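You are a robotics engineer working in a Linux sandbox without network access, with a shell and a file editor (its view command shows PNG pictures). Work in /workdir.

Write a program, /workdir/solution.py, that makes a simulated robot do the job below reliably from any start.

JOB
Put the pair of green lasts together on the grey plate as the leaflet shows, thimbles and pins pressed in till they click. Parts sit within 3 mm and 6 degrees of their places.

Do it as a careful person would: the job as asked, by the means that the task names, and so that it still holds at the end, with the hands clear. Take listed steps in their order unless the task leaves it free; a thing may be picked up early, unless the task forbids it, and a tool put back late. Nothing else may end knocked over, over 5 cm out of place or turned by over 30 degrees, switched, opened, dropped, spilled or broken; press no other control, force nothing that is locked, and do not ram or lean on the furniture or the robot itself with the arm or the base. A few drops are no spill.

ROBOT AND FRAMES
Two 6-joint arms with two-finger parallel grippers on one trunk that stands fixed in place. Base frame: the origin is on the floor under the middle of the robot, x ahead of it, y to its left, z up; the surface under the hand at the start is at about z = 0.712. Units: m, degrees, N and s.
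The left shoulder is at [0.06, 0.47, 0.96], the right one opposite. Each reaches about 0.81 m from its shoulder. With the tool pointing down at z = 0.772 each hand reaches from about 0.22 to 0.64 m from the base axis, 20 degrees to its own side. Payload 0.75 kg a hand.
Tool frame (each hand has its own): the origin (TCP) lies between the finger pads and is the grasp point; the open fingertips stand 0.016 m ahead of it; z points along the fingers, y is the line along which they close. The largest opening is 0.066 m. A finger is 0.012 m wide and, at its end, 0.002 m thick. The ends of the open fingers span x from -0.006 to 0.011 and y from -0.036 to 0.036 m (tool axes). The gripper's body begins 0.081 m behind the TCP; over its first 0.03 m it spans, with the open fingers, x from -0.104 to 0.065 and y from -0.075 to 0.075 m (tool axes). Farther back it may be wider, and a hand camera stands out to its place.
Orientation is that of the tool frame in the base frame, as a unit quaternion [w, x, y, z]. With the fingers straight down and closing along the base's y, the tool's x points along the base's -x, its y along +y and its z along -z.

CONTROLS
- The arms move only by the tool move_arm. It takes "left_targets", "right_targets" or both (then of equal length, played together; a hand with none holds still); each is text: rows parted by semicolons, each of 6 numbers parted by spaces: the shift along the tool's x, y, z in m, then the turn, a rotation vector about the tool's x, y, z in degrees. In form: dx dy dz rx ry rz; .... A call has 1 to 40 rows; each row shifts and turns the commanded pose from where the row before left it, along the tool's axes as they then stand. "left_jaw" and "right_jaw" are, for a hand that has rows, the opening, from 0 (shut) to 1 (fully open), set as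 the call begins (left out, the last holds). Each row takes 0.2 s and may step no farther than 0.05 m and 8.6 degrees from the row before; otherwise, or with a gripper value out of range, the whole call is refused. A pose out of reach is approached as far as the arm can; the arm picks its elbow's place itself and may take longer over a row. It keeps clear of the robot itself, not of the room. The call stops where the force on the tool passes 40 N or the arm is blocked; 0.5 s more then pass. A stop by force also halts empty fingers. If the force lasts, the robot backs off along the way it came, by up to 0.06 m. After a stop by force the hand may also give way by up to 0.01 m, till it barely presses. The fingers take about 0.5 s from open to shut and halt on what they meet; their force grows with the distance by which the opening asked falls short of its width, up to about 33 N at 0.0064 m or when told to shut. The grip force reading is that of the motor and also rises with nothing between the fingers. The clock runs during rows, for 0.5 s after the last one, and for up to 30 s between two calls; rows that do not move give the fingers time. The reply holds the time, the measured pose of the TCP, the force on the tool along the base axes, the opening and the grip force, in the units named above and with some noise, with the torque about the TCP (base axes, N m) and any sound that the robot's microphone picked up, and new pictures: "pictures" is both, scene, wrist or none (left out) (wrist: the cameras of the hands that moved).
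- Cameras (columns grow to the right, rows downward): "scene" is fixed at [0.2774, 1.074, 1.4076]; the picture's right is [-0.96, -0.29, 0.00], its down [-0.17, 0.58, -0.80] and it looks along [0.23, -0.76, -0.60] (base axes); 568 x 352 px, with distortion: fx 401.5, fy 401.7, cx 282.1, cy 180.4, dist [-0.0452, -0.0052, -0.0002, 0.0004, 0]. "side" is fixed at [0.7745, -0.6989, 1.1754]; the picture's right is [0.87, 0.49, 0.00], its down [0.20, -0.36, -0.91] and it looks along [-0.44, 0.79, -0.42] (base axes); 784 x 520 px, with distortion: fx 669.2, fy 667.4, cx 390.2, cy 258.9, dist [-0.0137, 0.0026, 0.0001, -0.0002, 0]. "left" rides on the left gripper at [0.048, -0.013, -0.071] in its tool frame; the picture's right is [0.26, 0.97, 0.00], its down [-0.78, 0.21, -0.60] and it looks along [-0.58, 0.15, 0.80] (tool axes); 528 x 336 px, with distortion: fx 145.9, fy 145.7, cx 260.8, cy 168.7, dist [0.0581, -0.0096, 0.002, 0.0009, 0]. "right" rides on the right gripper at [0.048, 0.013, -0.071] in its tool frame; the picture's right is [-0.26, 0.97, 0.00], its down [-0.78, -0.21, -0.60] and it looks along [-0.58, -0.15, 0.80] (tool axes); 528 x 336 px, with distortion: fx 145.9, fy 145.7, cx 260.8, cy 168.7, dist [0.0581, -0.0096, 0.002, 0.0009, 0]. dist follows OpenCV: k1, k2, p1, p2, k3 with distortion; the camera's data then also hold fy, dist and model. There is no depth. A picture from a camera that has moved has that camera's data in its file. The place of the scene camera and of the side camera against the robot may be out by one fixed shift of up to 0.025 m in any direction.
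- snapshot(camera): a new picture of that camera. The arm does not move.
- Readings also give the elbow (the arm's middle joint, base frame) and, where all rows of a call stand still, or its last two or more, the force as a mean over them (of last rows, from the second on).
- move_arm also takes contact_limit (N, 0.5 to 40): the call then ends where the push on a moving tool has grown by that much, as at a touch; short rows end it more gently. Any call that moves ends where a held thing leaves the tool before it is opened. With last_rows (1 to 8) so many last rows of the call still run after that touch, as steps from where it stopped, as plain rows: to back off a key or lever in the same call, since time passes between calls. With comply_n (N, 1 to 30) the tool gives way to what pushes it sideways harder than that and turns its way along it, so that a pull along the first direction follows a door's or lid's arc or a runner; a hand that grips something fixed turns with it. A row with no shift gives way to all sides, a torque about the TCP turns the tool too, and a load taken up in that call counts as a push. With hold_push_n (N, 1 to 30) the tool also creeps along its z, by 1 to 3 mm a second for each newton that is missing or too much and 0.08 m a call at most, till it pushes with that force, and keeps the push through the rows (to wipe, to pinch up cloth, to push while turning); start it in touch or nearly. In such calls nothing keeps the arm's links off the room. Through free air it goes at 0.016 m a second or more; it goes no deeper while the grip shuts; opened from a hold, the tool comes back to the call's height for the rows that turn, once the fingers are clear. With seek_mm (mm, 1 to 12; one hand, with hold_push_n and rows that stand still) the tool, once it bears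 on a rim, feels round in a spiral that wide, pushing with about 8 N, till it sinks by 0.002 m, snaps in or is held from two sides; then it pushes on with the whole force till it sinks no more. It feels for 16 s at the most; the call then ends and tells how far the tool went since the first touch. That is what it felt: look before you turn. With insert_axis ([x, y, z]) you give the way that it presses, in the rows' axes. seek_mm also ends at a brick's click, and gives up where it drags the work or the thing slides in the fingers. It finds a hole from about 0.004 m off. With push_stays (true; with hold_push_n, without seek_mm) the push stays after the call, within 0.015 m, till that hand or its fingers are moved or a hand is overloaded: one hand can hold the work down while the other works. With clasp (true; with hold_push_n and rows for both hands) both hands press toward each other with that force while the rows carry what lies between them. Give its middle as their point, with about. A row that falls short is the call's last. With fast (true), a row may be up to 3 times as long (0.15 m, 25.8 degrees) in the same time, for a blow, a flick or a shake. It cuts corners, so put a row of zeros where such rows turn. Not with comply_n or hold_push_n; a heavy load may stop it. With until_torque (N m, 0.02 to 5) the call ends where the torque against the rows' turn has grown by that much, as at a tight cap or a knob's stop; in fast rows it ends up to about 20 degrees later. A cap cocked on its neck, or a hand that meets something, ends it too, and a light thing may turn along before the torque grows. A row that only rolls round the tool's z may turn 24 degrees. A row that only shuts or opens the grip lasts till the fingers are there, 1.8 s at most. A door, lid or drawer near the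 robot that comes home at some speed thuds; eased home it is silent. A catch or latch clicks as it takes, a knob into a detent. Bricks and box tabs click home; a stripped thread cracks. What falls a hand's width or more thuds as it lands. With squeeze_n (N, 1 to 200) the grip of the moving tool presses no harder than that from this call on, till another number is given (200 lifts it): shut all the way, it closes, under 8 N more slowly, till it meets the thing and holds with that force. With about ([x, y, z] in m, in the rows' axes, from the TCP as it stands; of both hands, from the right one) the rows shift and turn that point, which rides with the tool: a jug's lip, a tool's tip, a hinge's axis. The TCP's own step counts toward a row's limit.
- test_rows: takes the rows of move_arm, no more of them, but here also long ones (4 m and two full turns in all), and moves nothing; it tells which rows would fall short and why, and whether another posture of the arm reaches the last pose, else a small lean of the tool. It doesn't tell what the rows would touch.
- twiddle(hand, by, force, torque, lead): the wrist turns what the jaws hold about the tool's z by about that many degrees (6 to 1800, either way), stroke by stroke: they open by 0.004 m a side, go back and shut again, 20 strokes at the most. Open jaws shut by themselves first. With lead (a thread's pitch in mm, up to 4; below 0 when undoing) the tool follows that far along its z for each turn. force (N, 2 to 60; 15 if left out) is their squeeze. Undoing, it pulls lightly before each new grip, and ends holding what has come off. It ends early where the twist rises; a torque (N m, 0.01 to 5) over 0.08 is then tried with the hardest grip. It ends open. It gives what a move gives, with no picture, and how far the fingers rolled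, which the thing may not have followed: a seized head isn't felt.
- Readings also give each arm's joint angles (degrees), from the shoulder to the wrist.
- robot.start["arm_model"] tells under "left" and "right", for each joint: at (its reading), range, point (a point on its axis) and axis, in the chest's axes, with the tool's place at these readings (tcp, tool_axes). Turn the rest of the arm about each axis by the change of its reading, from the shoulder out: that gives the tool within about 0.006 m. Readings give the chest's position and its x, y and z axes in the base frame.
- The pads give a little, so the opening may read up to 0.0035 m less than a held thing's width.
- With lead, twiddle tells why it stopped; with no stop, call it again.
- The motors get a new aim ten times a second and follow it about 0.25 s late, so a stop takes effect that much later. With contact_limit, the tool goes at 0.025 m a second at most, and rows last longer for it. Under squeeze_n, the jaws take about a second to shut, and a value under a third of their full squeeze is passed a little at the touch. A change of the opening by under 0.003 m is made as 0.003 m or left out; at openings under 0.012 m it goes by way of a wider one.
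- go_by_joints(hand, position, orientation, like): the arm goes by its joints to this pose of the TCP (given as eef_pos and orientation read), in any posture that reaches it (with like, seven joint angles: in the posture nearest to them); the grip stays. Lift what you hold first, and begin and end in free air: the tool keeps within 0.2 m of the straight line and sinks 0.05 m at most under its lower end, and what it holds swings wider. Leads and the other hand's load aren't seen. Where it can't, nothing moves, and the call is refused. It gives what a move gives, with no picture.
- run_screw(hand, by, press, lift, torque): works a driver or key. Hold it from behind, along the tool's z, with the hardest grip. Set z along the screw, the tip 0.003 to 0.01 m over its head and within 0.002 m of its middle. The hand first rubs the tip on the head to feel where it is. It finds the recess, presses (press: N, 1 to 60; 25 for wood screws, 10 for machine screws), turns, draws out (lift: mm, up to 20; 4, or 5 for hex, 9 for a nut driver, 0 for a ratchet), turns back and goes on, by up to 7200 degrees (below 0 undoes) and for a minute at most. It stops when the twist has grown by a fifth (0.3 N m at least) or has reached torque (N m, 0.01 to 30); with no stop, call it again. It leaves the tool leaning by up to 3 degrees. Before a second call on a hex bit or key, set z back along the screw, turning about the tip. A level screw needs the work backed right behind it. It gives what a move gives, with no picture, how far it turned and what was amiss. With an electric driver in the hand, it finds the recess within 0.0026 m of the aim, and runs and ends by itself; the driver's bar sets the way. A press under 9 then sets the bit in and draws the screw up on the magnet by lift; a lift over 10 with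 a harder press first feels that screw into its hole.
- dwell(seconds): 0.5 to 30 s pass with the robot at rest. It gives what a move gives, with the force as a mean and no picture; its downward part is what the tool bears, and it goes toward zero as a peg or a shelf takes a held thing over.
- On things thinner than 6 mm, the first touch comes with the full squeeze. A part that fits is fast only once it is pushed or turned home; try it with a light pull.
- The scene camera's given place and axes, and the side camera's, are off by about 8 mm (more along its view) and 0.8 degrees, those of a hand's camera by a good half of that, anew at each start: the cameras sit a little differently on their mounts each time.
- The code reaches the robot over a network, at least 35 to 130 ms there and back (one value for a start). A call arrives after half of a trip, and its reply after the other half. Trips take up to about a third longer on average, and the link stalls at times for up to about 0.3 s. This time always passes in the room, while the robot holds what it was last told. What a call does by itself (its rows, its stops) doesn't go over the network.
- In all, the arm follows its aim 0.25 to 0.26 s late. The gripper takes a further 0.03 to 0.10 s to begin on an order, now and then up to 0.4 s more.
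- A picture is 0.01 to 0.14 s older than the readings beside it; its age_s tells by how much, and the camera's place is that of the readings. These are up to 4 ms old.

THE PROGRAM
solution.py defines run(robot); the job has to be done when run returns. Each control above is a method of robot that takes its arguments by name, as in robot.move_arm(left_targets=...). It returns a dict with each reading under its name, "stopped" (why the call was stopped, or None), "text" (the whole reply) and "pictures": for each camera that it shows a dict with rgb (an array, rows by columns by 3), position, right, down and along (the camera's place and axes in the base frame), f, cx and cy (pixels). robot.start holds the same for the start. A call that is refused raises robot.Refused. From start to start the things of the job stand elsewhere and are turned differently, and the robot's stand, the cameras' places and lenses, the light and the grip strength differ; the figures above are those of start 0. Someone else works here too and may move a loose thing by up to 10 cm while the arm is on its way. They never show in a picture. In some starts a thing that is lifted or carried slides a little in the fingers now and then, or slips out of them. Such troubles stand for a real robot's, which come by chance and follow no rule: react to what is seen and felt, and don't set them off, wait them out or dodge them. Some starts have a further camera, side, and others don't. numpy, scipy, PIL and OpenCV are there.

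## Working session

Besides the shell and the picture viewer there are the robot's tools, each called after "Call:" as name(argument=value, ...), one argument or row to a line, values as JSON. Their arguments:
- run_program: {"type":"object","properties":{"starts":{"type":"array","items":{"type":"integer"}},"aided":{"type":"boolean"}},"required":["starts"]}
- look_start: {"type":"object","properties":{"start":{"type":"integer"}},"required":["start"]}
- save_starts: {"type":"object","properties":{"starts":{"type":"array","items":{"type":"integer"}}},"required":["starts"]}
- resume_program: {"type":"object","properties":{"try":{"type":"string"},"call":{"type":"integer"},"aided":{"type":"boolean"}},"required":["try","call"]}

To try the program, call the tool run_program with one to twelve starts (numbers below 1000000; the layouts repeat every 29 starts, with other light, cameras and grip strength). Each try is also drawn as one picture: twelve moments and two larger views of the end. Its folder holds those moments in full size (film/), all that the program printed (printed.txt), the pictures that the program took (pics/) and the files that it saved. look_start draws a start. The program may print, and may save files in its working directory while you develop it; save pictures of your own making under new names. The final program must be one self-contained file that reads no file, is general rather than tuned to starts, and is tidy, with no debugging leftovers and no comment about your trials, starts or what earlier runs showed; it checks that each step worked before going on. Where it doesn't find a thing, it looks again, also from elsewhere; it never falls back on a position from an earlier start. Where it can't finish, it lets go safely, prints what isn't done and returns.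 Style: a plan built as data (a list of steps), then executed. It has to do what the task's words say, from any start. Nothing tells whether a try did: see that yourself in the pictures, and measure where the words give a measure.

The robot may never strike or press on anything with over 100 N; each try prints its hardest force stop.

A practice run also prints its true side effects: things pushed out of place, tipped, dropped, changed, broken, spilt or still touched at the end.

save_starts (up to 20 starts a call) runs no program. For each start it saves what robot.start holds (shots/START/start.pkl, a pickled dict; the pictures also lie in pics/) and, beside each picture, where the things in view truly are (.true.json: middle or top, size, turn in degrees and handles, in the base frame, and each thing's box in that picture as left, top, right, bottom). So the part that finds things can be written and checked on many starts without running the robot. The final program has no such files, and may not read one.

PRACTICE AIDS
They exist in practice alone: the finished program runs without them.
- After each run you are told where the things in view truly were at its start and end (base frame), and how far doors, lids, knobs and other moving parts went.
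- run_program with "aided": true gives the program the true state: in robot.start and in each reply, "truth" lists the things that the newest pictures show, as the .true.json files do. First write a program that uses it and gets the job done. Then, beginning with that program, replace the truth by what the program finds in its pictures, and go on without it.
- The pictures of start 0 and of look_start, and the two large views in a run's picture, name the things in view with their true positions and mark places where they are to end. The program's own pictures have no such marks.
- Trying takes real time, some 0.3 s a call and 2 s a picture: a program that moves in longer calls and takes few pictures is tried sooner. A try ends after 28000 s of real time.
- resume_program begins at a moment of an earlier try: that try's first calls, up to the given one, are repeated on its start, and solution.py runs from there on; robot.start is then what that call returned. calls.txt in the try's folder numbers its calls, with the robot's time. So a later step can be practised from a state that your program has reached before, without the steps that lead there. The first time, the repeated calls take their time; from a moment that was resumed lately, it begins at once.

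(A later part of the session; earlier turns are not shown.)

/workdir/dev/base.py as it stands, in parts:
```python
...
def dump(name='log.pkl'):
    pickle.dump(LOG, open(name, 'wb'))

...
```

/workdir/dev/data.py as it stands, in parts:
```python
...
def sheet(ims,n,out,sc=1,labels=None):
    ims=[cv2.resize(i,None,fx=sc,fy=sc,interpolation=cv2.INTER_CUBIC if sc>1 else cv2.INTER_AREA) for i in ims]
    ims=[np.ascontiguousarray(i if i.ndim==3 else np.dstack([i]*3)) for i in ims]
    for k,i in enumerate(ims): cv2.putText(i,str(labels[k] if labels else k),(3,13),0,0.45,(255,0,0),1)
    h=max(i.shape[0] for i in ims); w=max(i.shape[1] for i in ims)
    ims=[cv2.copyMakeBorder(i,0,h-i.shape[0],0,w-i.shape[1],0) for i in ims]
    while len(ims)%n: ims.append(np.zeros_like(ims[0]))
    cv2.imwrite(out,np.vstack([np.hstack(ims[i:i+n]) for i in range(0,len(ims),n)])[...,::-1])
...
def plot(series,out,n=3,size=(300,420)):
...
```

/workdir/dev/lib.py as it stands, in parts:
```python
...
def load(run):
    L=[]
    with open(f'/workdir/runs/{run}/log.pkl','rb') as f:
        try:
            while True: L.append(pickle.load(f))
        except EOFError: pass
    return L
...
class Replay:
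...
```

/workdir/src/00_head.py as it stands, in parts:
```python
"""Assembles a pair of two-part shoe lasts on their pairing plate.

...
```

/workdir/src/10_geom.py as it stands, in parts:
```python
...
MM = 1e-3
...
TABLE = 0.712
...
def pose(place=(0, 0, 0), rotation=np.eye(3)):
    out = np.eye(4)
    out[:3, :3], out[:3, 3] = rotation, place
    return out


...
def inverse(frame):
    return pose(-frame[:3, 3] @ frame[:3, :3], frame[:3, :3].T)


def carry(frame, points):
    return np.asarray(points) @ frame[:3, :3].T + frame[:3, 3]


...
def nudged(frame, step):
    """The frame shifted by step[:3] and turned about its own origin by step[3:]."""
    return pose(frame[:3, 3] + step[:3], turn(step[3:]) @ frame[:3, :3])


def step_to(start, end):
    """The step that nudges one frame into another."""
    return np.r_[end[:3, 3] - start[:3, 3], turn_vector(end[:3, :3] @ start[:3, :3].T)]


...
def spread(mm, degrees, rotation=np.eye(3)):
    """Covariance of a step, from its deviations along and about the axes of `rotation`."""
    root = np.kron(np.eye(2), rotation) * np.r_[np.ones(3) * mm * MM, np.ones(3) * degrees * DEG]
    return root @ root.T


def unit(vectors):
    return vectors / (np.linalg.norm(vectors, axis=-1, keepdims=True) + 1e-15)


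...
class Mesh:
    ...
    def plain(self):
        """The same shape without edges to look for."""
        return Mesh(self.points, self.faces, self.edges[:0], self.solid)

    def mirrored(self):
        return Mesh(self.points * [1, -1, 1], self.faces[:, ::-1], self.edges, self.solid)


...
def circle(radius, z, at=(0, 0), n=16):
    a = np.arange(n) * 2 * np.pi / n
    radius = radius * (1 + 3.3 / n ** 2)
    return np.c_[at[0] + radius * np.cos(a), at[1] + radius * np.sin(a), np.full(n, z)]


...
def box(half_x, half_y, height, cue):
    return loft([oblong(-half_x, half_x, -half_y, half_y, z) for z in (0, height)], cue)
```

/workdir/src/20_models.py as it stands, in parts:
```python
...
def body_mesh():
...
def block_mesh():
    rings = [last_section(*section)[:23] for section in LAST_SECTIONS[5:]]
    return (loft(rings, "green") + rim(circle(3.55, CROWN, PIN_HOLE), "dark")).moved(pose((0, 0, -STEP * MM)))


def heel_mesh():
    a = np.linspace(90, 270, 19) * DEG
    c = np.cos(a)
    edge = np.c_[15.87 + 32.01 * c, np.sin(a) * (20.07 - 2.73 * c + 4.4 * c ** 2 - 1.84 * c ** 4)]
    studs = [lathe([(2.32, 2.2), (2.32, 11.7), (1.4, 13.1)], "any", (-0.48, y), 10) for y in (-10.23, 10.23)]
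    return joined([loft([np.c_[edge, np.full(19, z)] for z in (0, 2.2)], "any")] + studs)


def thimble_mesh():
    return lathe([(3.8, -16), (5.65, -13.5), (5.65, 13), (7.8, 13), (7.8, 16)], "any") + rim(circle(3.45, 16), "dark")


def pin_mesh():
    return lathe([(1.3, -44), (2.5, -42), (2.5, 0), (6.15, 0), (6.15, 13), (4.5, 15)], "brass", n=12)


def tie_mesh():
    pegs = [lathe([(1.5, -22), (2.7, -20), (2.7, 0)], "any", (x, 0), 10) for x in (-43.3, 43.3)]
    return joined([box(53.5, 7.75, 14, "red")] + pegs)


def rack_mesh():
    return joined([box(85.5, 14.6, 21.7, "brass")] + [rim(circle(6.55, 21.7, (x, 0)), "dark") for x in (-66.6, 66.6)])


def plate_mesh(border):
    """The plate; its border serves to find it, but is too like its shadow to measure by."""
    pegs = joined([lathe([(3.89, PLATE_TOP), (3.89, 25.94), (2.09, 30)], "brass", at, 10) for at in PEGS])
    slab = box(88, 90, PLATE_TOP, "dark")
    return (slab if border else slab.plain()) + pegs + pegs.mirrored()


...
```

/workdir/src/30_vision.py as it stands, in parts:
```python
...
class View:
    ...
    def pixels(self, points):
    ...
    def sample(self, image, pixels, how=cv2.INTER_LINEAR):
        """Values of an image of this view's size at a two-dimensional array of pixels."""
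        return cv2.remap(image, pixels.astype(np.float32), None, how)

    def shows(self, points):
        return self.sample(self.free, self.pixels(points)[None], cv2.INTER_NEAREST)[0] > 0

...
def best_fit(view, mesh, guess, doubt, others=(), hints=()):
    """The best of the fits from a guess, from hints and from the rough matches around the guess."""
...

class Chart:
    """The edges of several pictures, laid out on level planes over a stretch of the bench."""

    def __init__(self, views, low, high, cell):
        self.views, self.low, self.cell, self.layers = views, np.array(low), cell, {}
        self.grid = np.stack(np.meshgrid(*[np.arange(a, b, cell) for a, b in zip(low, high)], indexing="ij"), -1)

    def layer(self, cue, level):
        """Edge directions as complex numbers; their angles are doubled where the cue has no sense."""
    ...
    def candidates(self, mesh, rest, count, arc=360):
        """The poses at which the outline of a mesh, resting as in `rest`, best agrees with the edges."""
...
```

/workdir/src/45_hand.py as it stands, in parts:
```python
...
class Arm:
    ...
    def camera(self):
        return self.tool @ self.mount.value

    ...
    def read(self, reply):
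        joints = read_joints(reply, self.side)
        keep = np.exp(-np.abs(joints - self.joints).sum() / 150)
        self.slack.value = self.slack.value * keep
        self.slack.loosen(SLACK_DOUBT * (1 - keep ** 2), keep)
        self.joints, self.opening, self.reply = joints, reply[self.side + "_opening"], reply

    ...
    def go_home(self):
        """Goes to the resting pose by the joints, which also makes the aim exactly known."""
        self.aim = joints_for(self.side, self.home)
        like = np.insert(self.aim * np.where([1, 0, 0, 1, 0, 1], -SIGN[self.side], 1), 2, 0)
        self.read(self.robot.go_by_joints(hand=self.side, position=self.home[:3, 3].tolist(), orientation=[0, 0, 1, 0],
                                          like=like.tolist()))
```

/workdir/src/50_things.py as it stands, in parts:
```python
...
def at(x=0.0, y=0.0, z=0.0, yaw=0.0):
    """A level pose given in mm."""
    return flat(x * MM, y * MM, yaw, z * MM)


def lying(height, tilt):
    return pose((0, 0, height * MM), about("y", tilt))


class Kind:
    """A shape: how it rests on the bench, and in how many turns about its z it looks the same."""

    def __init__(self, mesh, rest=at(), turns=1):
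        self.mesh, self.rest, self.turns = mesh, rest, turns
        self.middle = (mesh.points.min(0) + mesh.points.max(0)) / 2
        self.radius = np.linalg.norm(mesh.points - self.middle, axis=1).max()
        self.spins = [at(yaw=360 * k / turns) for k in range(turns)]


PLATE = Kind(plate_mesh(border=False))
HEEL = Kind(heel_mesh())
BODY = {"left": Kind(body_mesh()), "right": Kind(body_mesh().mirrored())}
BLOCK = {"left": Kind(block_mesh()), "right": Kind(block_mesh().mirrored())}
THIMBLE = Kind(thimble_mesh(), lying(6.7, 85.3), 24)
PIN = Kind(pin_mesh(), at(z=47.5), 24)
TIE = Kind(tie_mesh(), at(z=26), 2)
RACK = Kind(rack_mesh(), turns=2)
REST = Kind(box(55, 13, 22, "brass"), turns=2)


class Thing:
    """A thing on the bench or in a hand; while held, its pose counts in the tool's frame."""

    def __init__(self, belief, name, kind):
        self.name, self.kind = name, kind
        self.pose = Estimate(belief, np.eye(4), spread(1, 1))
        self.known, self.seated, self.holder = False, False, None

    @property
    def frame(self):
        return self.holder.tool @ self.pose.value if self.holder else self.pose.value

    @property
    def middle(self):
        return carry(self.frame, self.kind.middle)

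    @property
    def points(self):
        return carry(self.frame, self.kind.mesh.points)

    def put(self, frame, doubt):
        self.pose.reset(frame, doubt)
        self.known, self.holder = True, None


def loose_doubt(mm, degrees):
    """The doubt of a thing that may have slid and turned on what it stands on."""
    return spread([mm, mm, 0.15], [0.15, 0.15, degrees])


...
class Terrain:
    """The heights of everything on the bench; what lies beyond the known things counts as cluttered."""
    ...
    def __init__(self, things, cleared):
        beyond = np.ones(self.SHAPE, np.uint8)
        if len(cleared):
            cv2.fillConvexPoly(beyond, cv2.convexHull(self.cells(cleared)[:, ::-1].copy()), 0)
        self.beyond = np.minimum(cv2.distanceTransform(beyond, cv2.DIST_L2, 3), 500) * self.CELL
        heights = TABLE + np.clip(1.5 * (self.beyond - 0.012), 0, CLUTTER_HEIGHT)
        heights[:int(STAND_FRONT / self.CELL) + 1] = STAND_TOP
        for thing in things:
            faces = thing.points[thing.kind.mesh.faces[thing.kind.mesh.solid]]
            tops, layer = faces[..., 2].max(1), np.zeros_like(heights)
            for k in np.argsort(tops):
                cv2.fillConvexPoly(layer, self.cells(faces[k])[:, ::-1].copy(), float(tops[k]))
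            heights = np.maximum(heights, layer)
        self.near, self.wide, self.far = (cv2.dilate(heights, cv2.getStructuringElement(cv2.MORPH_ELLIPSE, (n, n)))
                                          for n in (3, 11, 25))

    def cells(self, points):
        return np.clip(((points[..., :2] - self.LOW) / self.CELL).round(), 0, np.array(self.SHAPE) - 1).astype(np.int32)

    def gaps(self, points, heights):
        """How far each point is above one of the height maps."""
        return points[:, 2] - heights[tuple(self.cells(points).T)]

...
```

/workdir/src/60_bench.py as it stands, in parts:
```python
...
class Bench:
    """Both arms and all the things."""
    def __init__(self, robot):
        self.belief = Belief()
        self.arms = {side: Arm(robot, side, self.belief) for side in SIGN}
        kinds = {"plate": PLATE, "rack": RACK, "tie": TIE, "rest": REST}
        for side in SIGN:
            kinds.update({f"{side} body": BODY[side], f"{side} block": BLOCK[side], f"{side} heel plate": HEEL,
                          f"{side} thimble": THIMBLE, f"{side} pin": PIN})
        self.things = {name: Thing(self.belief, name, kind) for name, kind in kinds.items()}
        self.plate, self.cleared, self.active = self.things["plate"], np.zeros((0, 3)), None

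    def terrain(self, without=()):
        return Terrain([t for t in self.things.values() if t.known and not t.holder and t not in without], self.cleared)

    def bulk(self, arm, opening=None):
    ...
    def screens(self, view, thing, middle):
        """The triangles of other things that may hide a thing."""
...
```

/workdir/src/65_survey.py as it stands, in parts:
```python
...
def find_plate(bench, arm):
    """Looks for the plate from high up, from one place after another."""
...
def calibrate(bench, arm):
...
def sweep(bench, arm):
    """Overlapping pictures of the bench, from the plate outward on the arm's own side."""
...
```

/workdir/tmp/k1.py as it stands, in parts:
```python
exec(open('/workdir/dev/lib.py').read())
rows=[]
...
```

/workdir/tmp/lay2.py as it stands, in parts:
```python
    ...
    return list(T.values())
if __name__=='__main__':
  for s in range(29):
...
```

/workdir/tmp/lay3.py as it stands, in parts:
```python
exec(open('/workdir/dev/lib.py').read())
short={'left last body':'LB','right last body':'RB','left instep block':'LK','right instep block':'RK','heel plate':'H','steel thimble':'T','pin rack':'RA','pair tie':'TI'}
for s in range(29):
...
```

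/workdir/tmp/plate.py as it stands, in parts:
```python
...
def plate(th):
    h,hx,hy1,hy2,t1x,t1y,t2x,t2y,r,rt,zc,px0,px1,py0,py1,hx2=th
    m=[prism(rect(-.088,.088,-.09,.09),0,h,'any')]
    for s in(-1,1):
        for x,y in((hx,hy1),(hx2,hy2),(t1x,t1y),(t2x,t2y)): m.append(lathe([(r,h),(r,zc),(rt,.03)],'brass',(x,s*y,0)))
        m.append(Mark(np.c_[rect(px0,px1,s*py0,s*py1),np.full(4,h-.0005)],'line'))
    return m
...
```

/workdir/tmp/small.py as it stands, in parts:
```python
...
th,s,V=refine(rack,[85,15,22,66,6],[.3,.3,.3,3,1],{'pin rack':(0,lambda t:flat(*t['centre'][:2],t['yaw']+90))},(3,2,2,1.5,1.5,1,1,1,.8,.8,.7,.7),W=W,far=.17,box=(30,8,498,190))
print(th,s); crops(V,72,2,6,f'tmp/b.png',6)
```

View /workdir/tmp/a.png

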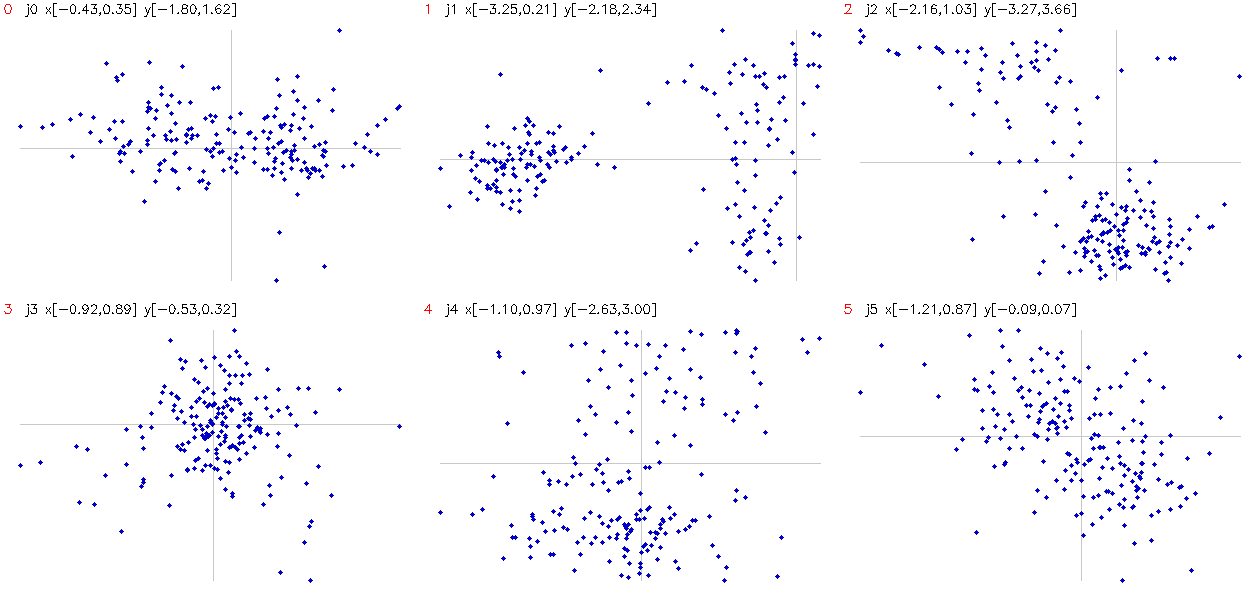

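```bash
cd /workdir; python3 - <<'E'
p='src/50_things.py'; s=open(p).read()
a=s.index('class Kind:'); b=s.index('class Thing:')
s=s[:a]+'''class Kind:
    """A shape: how it rests on the bench, in how many turns about its z it looks the same, and in how many nearly so."""

    def __init__(self, mesh, rest=at(), turns=1, flips=2, grey=False):
        self.mesh, self.rest, self.flips, self.grey = mesh, rest, flips, grey
        self.middle = (mesh.points.min(0) + mesh.points.max(0)) / 2
        self.radius = np.linalg.norm(mesh.points - self.middle, axis=1).max()
        self.spins = [at(yaw=360 * k / turns) for k in range(turns)]

    def lookalikes(self, frame):
        """The poses of a resting thing that are easily taken for the given one."""
        middle = pose(carry(frame, self.middle))
        return [middle @ at(yaw=360 * k / self.flips) @ inverse(middle) @ frame for k in range(self.flips)]


PLATE = Kind(plate_mesh(border=False))
HEEL = Kind(heel_mesh(), flips=4, grey=True)
BODY = {"left": Kind(body_mesh()), "right": Kind(body_mesh().mirrored())}
BLOCK = {"left": Kind(block_mesh()), "right": Kind(block_mesh().mirrored())}
THIMBLE = Kind(thimble_mesh(), lying(6.7, 85.3), 24, grey=True)
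PIN = Kind(pin_mesh(), at(z=47.5), 24, 1)
TIE = Kind(tie_mesh(), at(z=26), 2, 1)
RACK = Kind(rack_mesh(), turns=2, flips=1)
REST = Kind(box(55, 13, 22, "brass").plain(), turns=2, flips=1)


'''+s[b:]
open(p,'w').write(s)
p='src/65_survey.py'; s=open(p).read()
s+='''

def colourfulness(view, kind, frame):
    """How far from grey the picture is where a thing would be."""
    points = carry(frame, kind.middle + 0.6 * (kind.mesh.points - kind.middle))
    colours = view.sample(view.rgb, view.pixels(points)[None])[0]
    return np.median(np.ptp(colours, axis=1) / (colours.max(1) + 25))


def appraise(bench, views, thing, guess):
    """How well a thing at about a guessed pose fits the nearest views, and its better pose."""
    kind, middle = thing.kind, carry(guess, thing.kind.middle)
    views = [view for view in views if view.shows(carry(guess, kind.mesh.points)).mean() > 0.8]
    views = sorted(views, key=lambda view: np.linalg.norm(view.camera[:3, 3] - middle))[:3]
    worths, doubt = [0.3], loose_doubt(3, 8)
    for view in views:
        fit = best_fit(view, kind.mesh, guess, doubt + spread(0.8, 0.3), bench.screens(view, thing, middle))
        if fit.count:
            worths += [fit.worth - kind.grey * max(colourfulness(view, kind, fit.frame) - 0.15, 0)] * 3
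        if fit.sound:
            guess = nudged(guess, doubt @ np.linalg.solve(doubt + spread(0.8, 0.3), step_to(guess, fit.frame)))
            doubt = loose_doubt(1.2, 3)
    return np.mean(worths), guess


def identify(bench, views, things, low, high):
    """Finds things in a stretch of the bench, the large ones first."""
    charts = {cell: Chart(views, low, high, cell) for cell in (1.5 * MM, 3 * MM)}
    for thing in things:
        thing.known = False
    for thing in sorted(things, key=lambda thing: -thing.kind.radius):
        kind, terrain = thing.kind, bench.terrain(bare=True)
        chart = charts[1.5 * MM if kind.radius < 0.03 else 3 * MM]
        guesses = [guess for _, guess in chart.candidates(kind.mesh, kind.rest, 14)
                   if terrain.height(carry(guess, kind.middle)) < TABLE + MM][:5]
        found = [appraise(bench, views, thing, frame) for guess in guesses for frame in kind.lookalikes(guess)]
        thing.found = sorted(found, key=lambda pair: -pair[0])
        if found:
            worth, frame = max(found, key=lambda pair: pair[0])
            if worth > 0.4:
                thing.put(frame, loose_doubt(2, 4))
'''
open(p,'w').write(s)
p='src/60_bench.py'; s=open(p).read()
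s=s.replace('''    def terrain(self, without=()):
        return Terrain([t for t in self.things.values() if t.known and not t.holder and t not in without], self.cleared)
''','''    def terrain(self, without=(), bare=False):
        things = [t for t in self.things.values() if t.known and not t.holder and t not in without]
        return Terrain(things, None if bare else self.cleared)
''')
open(p,'w').write(s)
p='src/50_things.py'; s=open(p).read()
s=s.replace('''        beyond = np.ones(self.SHAPE, np.uint8)
        if len(cleared):
''','''        beyond = np.full(self.SHAPE, cleared is not None, np.uint8)
        if cleared is not None and len(cleared):
''').replace('''    def gaps(self, points, heights):''','''    def height(self, points):
        return self.near[tuple(self.cells(points).T)]

    def gaps(self, points, heights):''')
open(p,'w').write(s)
E
cat > tmp/r2.py <<'E'
exec(open('/workdir/dev/lib.py').read())
# replay surveys once and keep the bench + views
for run in sys.argv[1:]:
    R=Replay(run); b=Bench(R); V={}
    for a in b.arms.values(): a.go_home()
    for a in b.arms.values():
        find_plate(b,a); calibrate(b,a); V[a.side]=sweep(b,a)
    for v in V['left']+V['right']: v.slopes={}; v.rgb=v.rgb.astype(np.float16)
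    pickle.dump((b.plate.frame,V),open(f'tmp/sv_{run}.pkl','wb'))
E
export OMP_NUM_THREADS=1 OPENBLAS_NUM_THREADS=1; ls runs | grep -E '^01[23]' | xargs -P2 -n7 python3 tmp/r2.py
cat > tmp/r3.py <<'E'
exec(open('/workdir/dev/lib.py').read())
NAME={'body':'last body','block':'instep block','heel plate':'heel plate','thimble':'steel thimble','tie':'pair tie','rack':'pin rack'}
for run in sys.argv[1:]:
    F,V=pickle.load(open(f'tmp/sv_{run}.pkl','rb')); b=Bench(Replay(run)); b.plate.put(F,spread(.1,.1)); V=V['left']+V['right']
    for v in V: v.rgb=v.rgb.astype(np.float32)
    T=things(int(run.split('start')[1])); P=[t for t in T if t['name']=='pairing plate'][0]['centre']; x,y=F[:2,3]; t0=time.time()
    want=[t for n,t in b.things.items() if n not in('plate','rest') and 'pin' not in n]
    identify(b,V,want,(x-.2,y-.55),(x+.18,y+.41)); o=[]
    for t in want:
        key=[k for k in NAME if t.name.endswith(k)][0]; nm=(t.name.split()[0]+' ' if key in('body','block') else '')+NAME[key]
        C=np.array([c['centre'][:2] for c in T if c['name']==nm])
        def err(f): return np.linalg.norm(C-P[:2]-carry(inverse(F)@f,t.kind.middle)[:2],axis=1).min()*1e3 if len(C) else -1
        if not t.found: o.append(t.name[:8]+' NONE'); continue
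        w,f=t.found[0]; e=err(f); false=max([w2 for w2,f2 in t.found if err(f2)>15]+[0]); flip=max([w2 for w2,f2 in t.found if np.linalg.norm(step_to(f,f2)[:3])<.03 and np.linalg.norm(step_to(f,f2)[3:])>.6]+[0])
        o.append(f"{t.name[0]}{key[:2]} {e:.0f}{'!!!' if e>12 else ''} {w*100:.0f}/{flip*100:.0f}/{false*100:.0f}")
    print(run[9:],f'{time.time()-t0:.0f}s',' | '.join(o),flush=True)
E
ls runs | grep -E '^01[23]' | xargs -P2 -n7 python3 tmp/r3.py
```

```text
19 19s rra 1 71/45/45 | tti 2 64/0/51 | lbo 2 61/30/46 | lbl 2 60/29/58 | lhe 2 61/37/37 | lth 1 62/54/42 | rbo 0 71/29/33 | rbl 4 59/37/37 | rhe 1 52/44/37 | rth 702!!! 42/35/42
44 20s rra -1 70/44/0 | tti 2 60/0/44 | lbo 2 71/31/49 | lbl 465!!! 65/34/65 | lhe 1 66/39/40 | lth 6 45/40/41 | rbo 1 67/31/39 | rbl 465!!! 49/29/49 | rhe 1 61/48/44 | rth 274!!! 41/38/41
29 21s rra 2 65/0/24 | tti 2 67/0/57 | lbo 2 70/27/51 | lbl 3 68/38/68 | lhe 2 62/38/40 | lth 1 51/45/37 | rbo 1 66/29/29 | rbl 1 70/35/38 | rhe 1 60/46/40 | rth 141!!! 37/33/37
47 21s rra 1 65/0/43 | tti 1 66/52/52 | lbo 1 69/28/46 | lbl 2 67/33/63 | lhe 1 65/39/36 | lth 709!!! 42/32/42 | rbo 1 70/27/48 | rbl 1 63/37/37 | rhe 1 62/38/36 | rth 21!!! 37/34/37
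31 19s rra 1 64/60/41 | tti 7 60/0/47 | lbo 7 58/27/43 | lbl 459!!! 66/32/66 | lhe 300!!! 46/45/46 | lth 1 52/45/39 | rbo 1 68/30/38 | rbl 463!!! 59/37/59 | rhe 251!!! 39/36/39 | rth 3 42/37/42
51 19s rra 1 66/0/40 | tti 4 65/0/46 | lbo 3 70/32/51 | lbl 473!!! 66/35/66 | lhe 1 56/39/42 | lth 5 54/45/40 | rbo 1 70/28/45 | rbl 472!!! 63/38/63 | rhe 246!!! 42/38/42 | rth 5 49/45/40
32 18s rra -1 66/0/0 | tti 4 60/0/46 | lbo 6 60/31/46 | lbl 470!!! 62/23/62 | lhe 9 64/40/38 | lth 4 50/49/44 | rbo 0 66/29/48 | rbl 473!!! 46/26/46 | rhe 1 61/34/38 | rth 720!!! 44/43/44
54 20s rra 1 66/40/40 | tti 3 61/55/39 | lbo 1 72/29/50 | lbl 633!!! 67/38/67 | lhe 0 62/42/39 | lth 4 41/40/40 | rbo 1 69/27/32 | rbl 635!!! 62/44/62 | rhe 2 62/42/39 | rth 158!!! 40/38/40
34 19s rra 1 67/0/36 | tti 2 61/48/45 | lbo 2 70/27/52 | lbl 4 67/26/60 | lhe 1 64/39/35 | lth 1 59/50/39 | rbo 2 68/28/48 | rbl 3 61/32/35 | rhe 3 57/43/35 | rth 1 58/48/39
55 18s rra 1 67/0/38 | tti 9 69/50/50 | lbo 8 70/30/50 | lbl 10 69/35/51 | lhe 6 57/42/43 | lth 0 55/47/42 | rbo 1 64/26/29 | rbl 2 53/29/36 | rhe 4 55/43/43 | rth 119!!! 42/33/42
36 18s rra -1 71/0/0 | tti 3 61/45/45 | lbo 5 64/27/49 | lbl 568!!! 66/39/66 | lhe 1 61/37/36 | lth 3 57/48/38 | rbo 1 68/24/35 | rbl 571!!! 51/34/51 | rhe 4 58/38/37 | rth 5 51/48/50
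57 19s rra 4 63/55/38 | tti 6 68/0/52 | lbo 6 70/27/49 | lbl 4 65/40/61 | lhe 5 60/44/48 | lth 5 53/52/44 | rbo 1 71/29/42 | rbl 1 63/34/34 | rhe 2 53/42/48 | rth 1 52/44/44
42 18s rra 1 70/0/48 | tti 3 68/51/51 | lbo 3 69/31/48 | lbl 4 66/28/65 | lhe 1 58/49/40 | lth 2 52/37/49 | rbo 1 71/29/30 | rbl 1 67/33/38 | rhe 63!!! 40/40/40 | rth 608!!! 49/37/49
```

```bash
cd /workdir; cat > tmp/r4.py <<'E'
exec(open('/workdir/dev/lib.py').read())
ims=[];lab=[]
for run in sorted(r[3:-4] for r in os.listdir('tmp') if r.startswith('sv_')):
    F,V=pickle.load(open(f'tmp/sv_{run}.pkl','rb')); V=V['left']+V['right']
    for v in V: v.rgb=v.rgb.astype(np.float32)
    T=things(int(run.split('start')[1])); P=[t for t in T if t['name']=='pairing plate'][0]['centre']; x,y=F[:2,3]
    ch=Chart(V,(x-.2,y-.55),(x+.18,y+.41),1.5*MM)
    for nm,kind in(('steel thimble',THIMBLE),('heel plate',HEEL)):
      C=ch.candidates(kind.mesh,kind.rest,60)
      for t in T:
        if t['name']!=nm: continue
        c=carry(F,np.r_[np.array(t['centre'][:2])-P[:2],.006]); d=[np.linalg.norm(f[:2,3]-c[:2]) for _,f in C]; k=int(np.argmin(d))
        W=sorted([v for v in V if v.shows(c[None]+np.eye(3)*.01).all()],key=lambda v:np.linalg.norm(v.camera[:3,3]-c))
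        if nm[0]=='h' and d[k]<.012 and k<6: continue
        if not W: print(run,nm,'unseen'); continue
        u=W[0].pixels(c); im=cv2.getRectSubPix(np.clip(W[0].rgb,0,255).astype(np.uint8),(56,56),tuple(map(float,u))); ims.append(im); lab.append(f'{run[9:]} n{len(W)} r{k if d[k]<.012 else "X"} {C[k][0]:.2f}')
sheet(ims,8,'tmp/a.png',3,lab)
E
python3 tmp/r4.py
```

```text
(no output)
```

View /workdir/tmp/a.png

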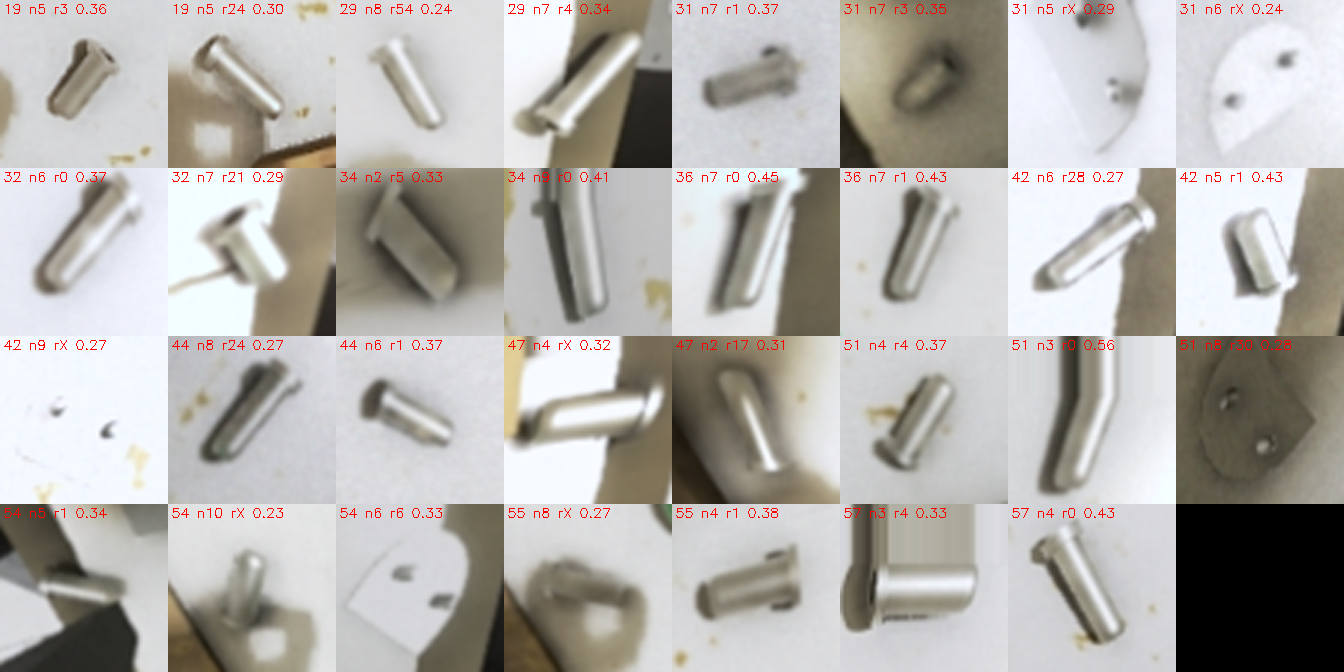

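```bash
cd /workdir; cat > tmp/r5.py <<'E'
exec(open('/workdir/dev/lib.py').read())
def get(s):
    F,V=pickle.load(open(glob.glob(f'tmp/sv_*start{s}.pkl')[0],'rb')); V=V['left']+V['right']
    for v in V: v.rgb=v.rgb.astype(np.float32)
    T=things(s); P=[t for t in T if t['name']=='pairing plate'][0]['centre']
    return F,V,[(t['name'],carry(F,np.r_[np.array(t['centre'][:2])-P[:2],.002]),t) for t in T]
if __name__=='__main__':
  ims=[]
  for s,nm,k in((42,'heel plate',-1),(31,'heel plate',-1),(31,'heel plate',1),(51,'heel plate',-1),(54,'steel thimble',0),(55,'steel thimble',0)):
    F,V,T=get(s); C=[c for n,c,_ in T if n==nm]; c=max(C,key=lambda c:c[1]*k if k else c[0])
    W=sorted([v for v in V if v.shows(c[None]+np.eye(3)*.01).all()],key=lambda v:np.linalg.norm(v.camera[:3,3]-c))[:7]
    g=np.stack(np.meshgrid(*[np.arange(-.04,.04,.0005)]*2,[0]),-1)[:,:,0]+c
    ims+=[np.clip(v.sample(v.rgb,v.pixels(g),cv2.INTER_CUBIC),0,255).astype(np.uint8) for v in W]+[np.zeros((160,160,3),np.uint8)]*(7-len(W))
  sheet(ims,7,'tmp/a.png')
  ims=[]
  for s in (42,47,54):
    F,V,T=get(s); x,y=F[:2,3]; ch=Chart(V,(x-.2,y-.55),(x+.18,y+.41),1.5*MM); pts=np.dstack([ch.grid,np.full(ch.grid.shape[:2],TABLE)]); tot=w=0
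    for v in V:
        px=v.pixels(pts); ww=v.sample(v.free,px,cv2.INTER_NEAREST)*unit(pts-v.camera[:3,3])[...,2]**8; tot=tot+ww[...,None]*v.sample(v.rgb,px); w=w+ww
    im=np.clip(tot/(w[...,None]+1e-9),0,255).astype(np.uint8); im=cv2.resize(im,None,fx=2,fy=2)
    for k,(sc,f) in enumerate(ch.candidates(THIMBLE.mesh,THIMBLE.rest,30)):
        u=((f[:2,3]-ch.low)/ch.cell*2).astype(int)[::-1]; cv2.circle(im,tuple(u.tolist()),16,(255,0,0),1); cv2.putText(im,str(k),tuple((u+14).tolist()),0,.4,(255,0,0))
    ims.append(im)
  sheet(ims,1,'tmp/b.png',.85)
E
python3 tmp/r5.py
```

```text
(no output)
```

View /workdir/tmp/a.png

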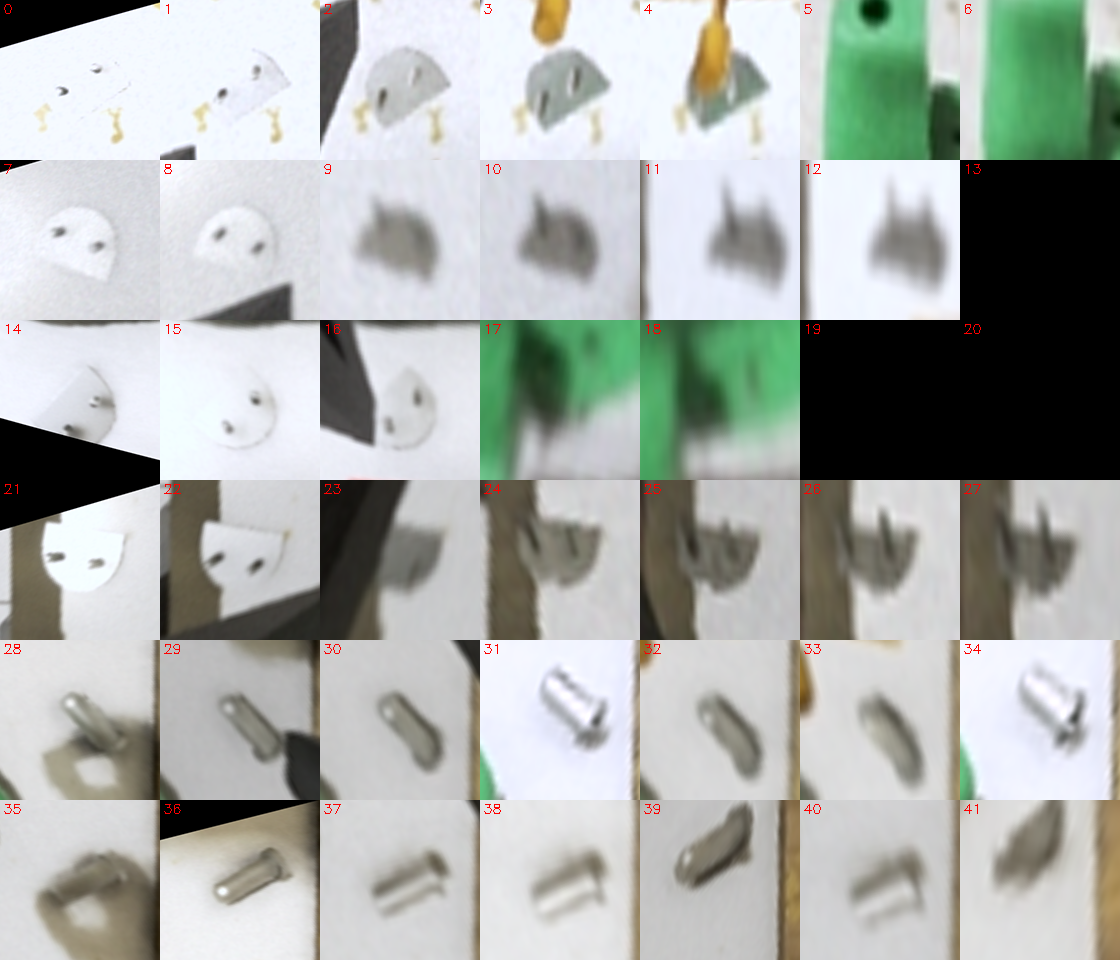

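View /workdir/tmp/b.png

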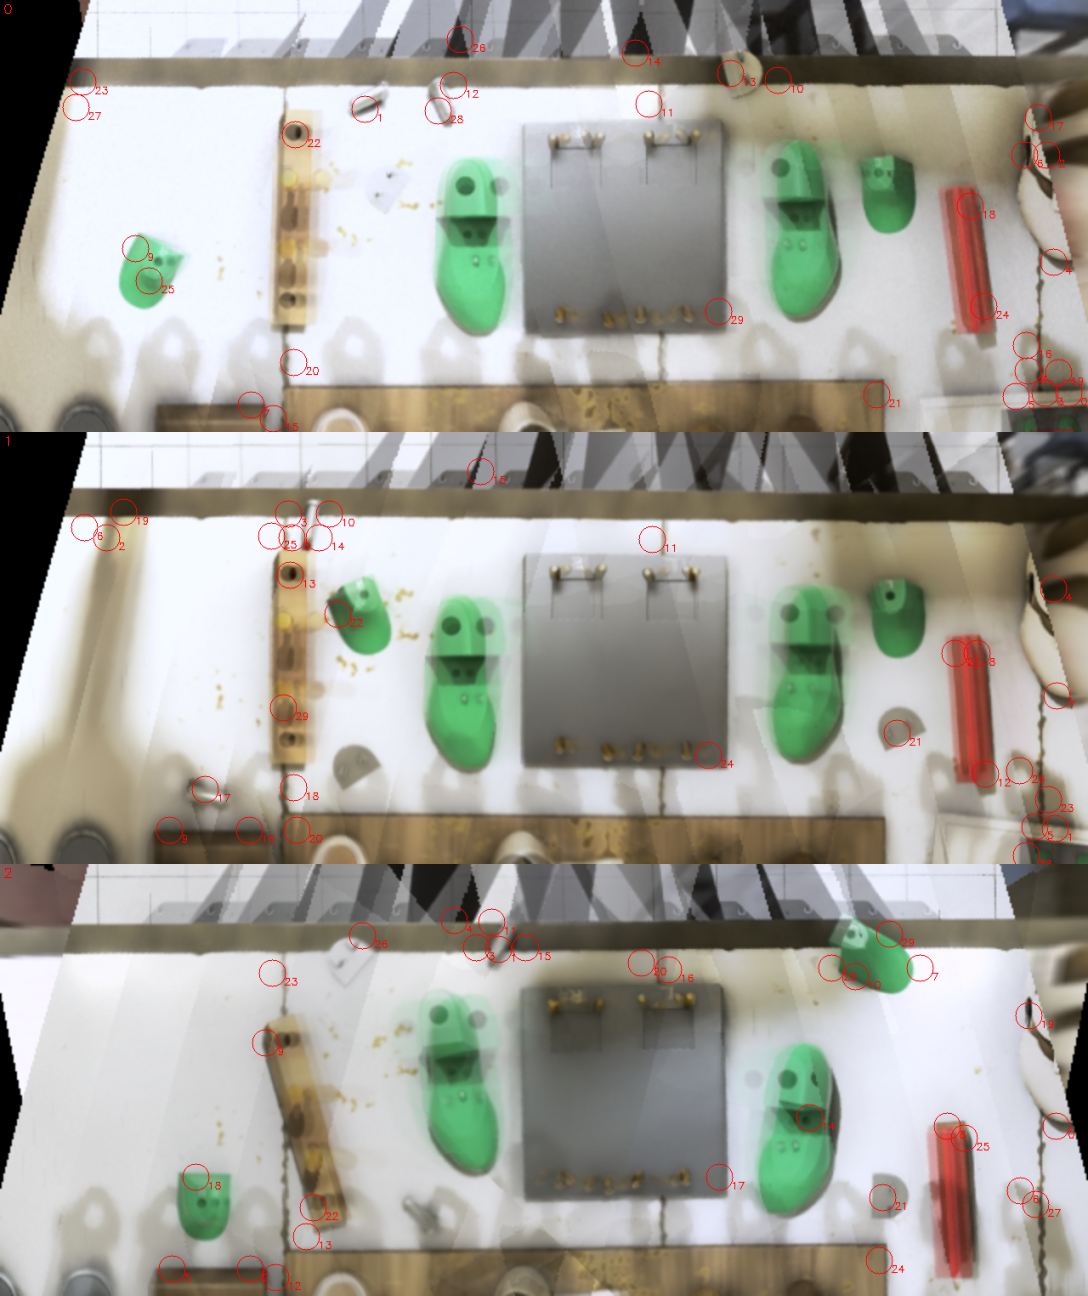

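```bash
cd /workdir; cat > tmp/r6.py <<'E'
exec(open('/workdir/tmp/r5.py').read().split("if __name__")[0])
import copy
def masked(view,things):
    out=copy.copy(view); out.free=view.free.copy(); out.slopes={}
    for t in things:
        if ((t.points-view.camera[:3,3])@view.camera[:3,2]).min()>0.01: cv2.fillConvexPoly(out.free,cv2.convexHull(view.pixels(t.points).round().astype(np.int32)),0)
    return out
src=open('/workdir/src/30_vision.py').read(); exec(src[src.index('class Chart'):].replace('** 4','** 2'))
for s in map(int,sys.argv[1:]):
    F,V,T=get(s); b=Bench(Replay(glob.glob(f'runs/01[23]_start{s}')[0][5:])); b.plate.put(F,spread(.1,.1)); x,y=F[:2,3]
    for side,(y0,y1) in(('left',(y,y+.41)),('right',(y-.55,y))):
        identify(b,V,[b.things[n] for n in (side+' body',side+' block','tie' if side=='left' else 'rack')],(x-.2,y0),(x+.18,y1))
    known=[t for t in b.things.values() if t.known]; W=[masked(v,known) for v in V]; ch=Chart(W,(x-.17,y-.53),(x+.17,y+.39),1.5*MM); ter=b.terrain(bare=True); out=[]
    for nm,name in(('steel thimble','left thimble'),('heel plate','left heel plate')):
        th=b.things[name]; kind=th.kind; C=[c for n,c,_ in T if n==nm]; cand=[(sc,f) for sc,f in ch.candidates(kind.mesh,kind.rest,40) if ter.height(f[:3,3])<TABLE+MM][:16]
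        for rank,(sc,f0) in enumerate(cand):
          best=None
          for f in kind.lookalikes(f0):
            mid=carry(f,kind.middle); U=sorted([v for v in W if v.shows(carry(f,kind.mesh.points)).mean()>.8],key=lambda v:np.linalg.norm(v.camera[:3,3]-mid))[:5]; doubt=loose_doubt(3,10); ws=[]
            for v in U:
                fit=best_fit(v,kind.mesh,f,doubt+spread(.8,.3))
                if fit.count: ws.append((fit.quality,fit.surprise,fit.count,colourfulness(v,kind,fit.frame)))
                if fit.worth>.4: f=nudged(f,doubt@np.linalg.solve(doubt+spread(.8,.3),step_to(f,fit.frame))); doubt=loose_doubt(1.5,4)
            if not ws: continue
            ws=np.array(ws); ring=np.r_[circle(27,0,n=24),circle(33,0,n=24)]*MM+np.r_[mid[:2],TABLE]
            ij=np.clip(((ring[:,:2]-ch.low)/ch.cell).round().astype(int),0,np.array(ch.grid.shape[:2])-1); en=np.abs(ch.layer(0,0.0))[ij[:,0],ij[:,1]]
            col=np.median([np.median((lambda c:np.ptp(c,axis=1)/(c.max(1)+25))(v.sample(v.rgb,v.pixels(ring)[None])[0])) for v in U])
            r=dict(s=s,nm=nm,rank=rank,sc=sc,ws=ws,en=en,col=col,err=min(np.linalg.norm(c[:2]-mid[:2]) for c in C),f=f,rel=mid[:2]-[x,y])
            if best is None or (ws[:,0]-.003*ws[:,1]).mean()>(best['ws'][:,0]-.003*best['ws'][:,1]).mean(): best=r
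          if best: out.append(best)
    pickle.dump(out,open(f'tmp/f_{s}.pkl','wb'))
E
export OMP_NUM_THREADS=1 OPENBLAS_NUM_THREADS=1; time (echo 19 29 31 32 34 36 42 44 47 51 54 55 57 | xargs -P2 -n7 python3 tmp/r6.py)
cat > tmp/r7.py <<'E'
exec(open('/workdir/dev/lib.py').read())
A=sum([pickle.load(open(f,'rb')) for f in sorted(glob.glob('tmp/f_*.pkl'))],[]); S=[]
for nm in('steel thimble','heel plate'):
    R=[r for r in A if r['nm']==nm]; tr=[r for r in R if r['err']<.012]; fa=[r for r in R if r['err']>.03]
    print(nm,len(tr),sorted(r['rank'] for r in tr),[s for s in set(r['s'] for r in R) if sum(r['s']==s for r in tr)<2])
    q=lambda r:(r['ws'][:,0]-.003*r['ws'][:,1]).mean()
    for n,g in(('sc',lambda r:r['sc']),('en',lambda r:r['en'].mean()),('col',lambda r:np.median(r['ws'][:,3])),('ringcol',lambda r:r['col'])):
        S.append((nm[:7]+' q vs '+n,[(np.array([q(r) for r in X]),np.array([g(r) for r in X]),0) for X in(fa,tr)]))
plot(S,'tmp/a.png',4,(300,380))
E
python3 tmp/r7.py
```

```text
steel thimble 19 [0, 0, 1, 1, 1, 2, 2, 2, 3, 3, 4, 4, 5, 6, 6, 7, 7, 13, 14] [32, 42, 44, 47, 54, 55, 29]
heel plate 23 [0, 0, 0, 0, 0, 0, 0, 0, 0, 0, 0, 1, 1, 1, 1, 1, 1, 1, 2, 2, 3, 4, 6] [42, 31]
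real	2m18.950s
user	4m18.500s
sys	0m2.485s
```

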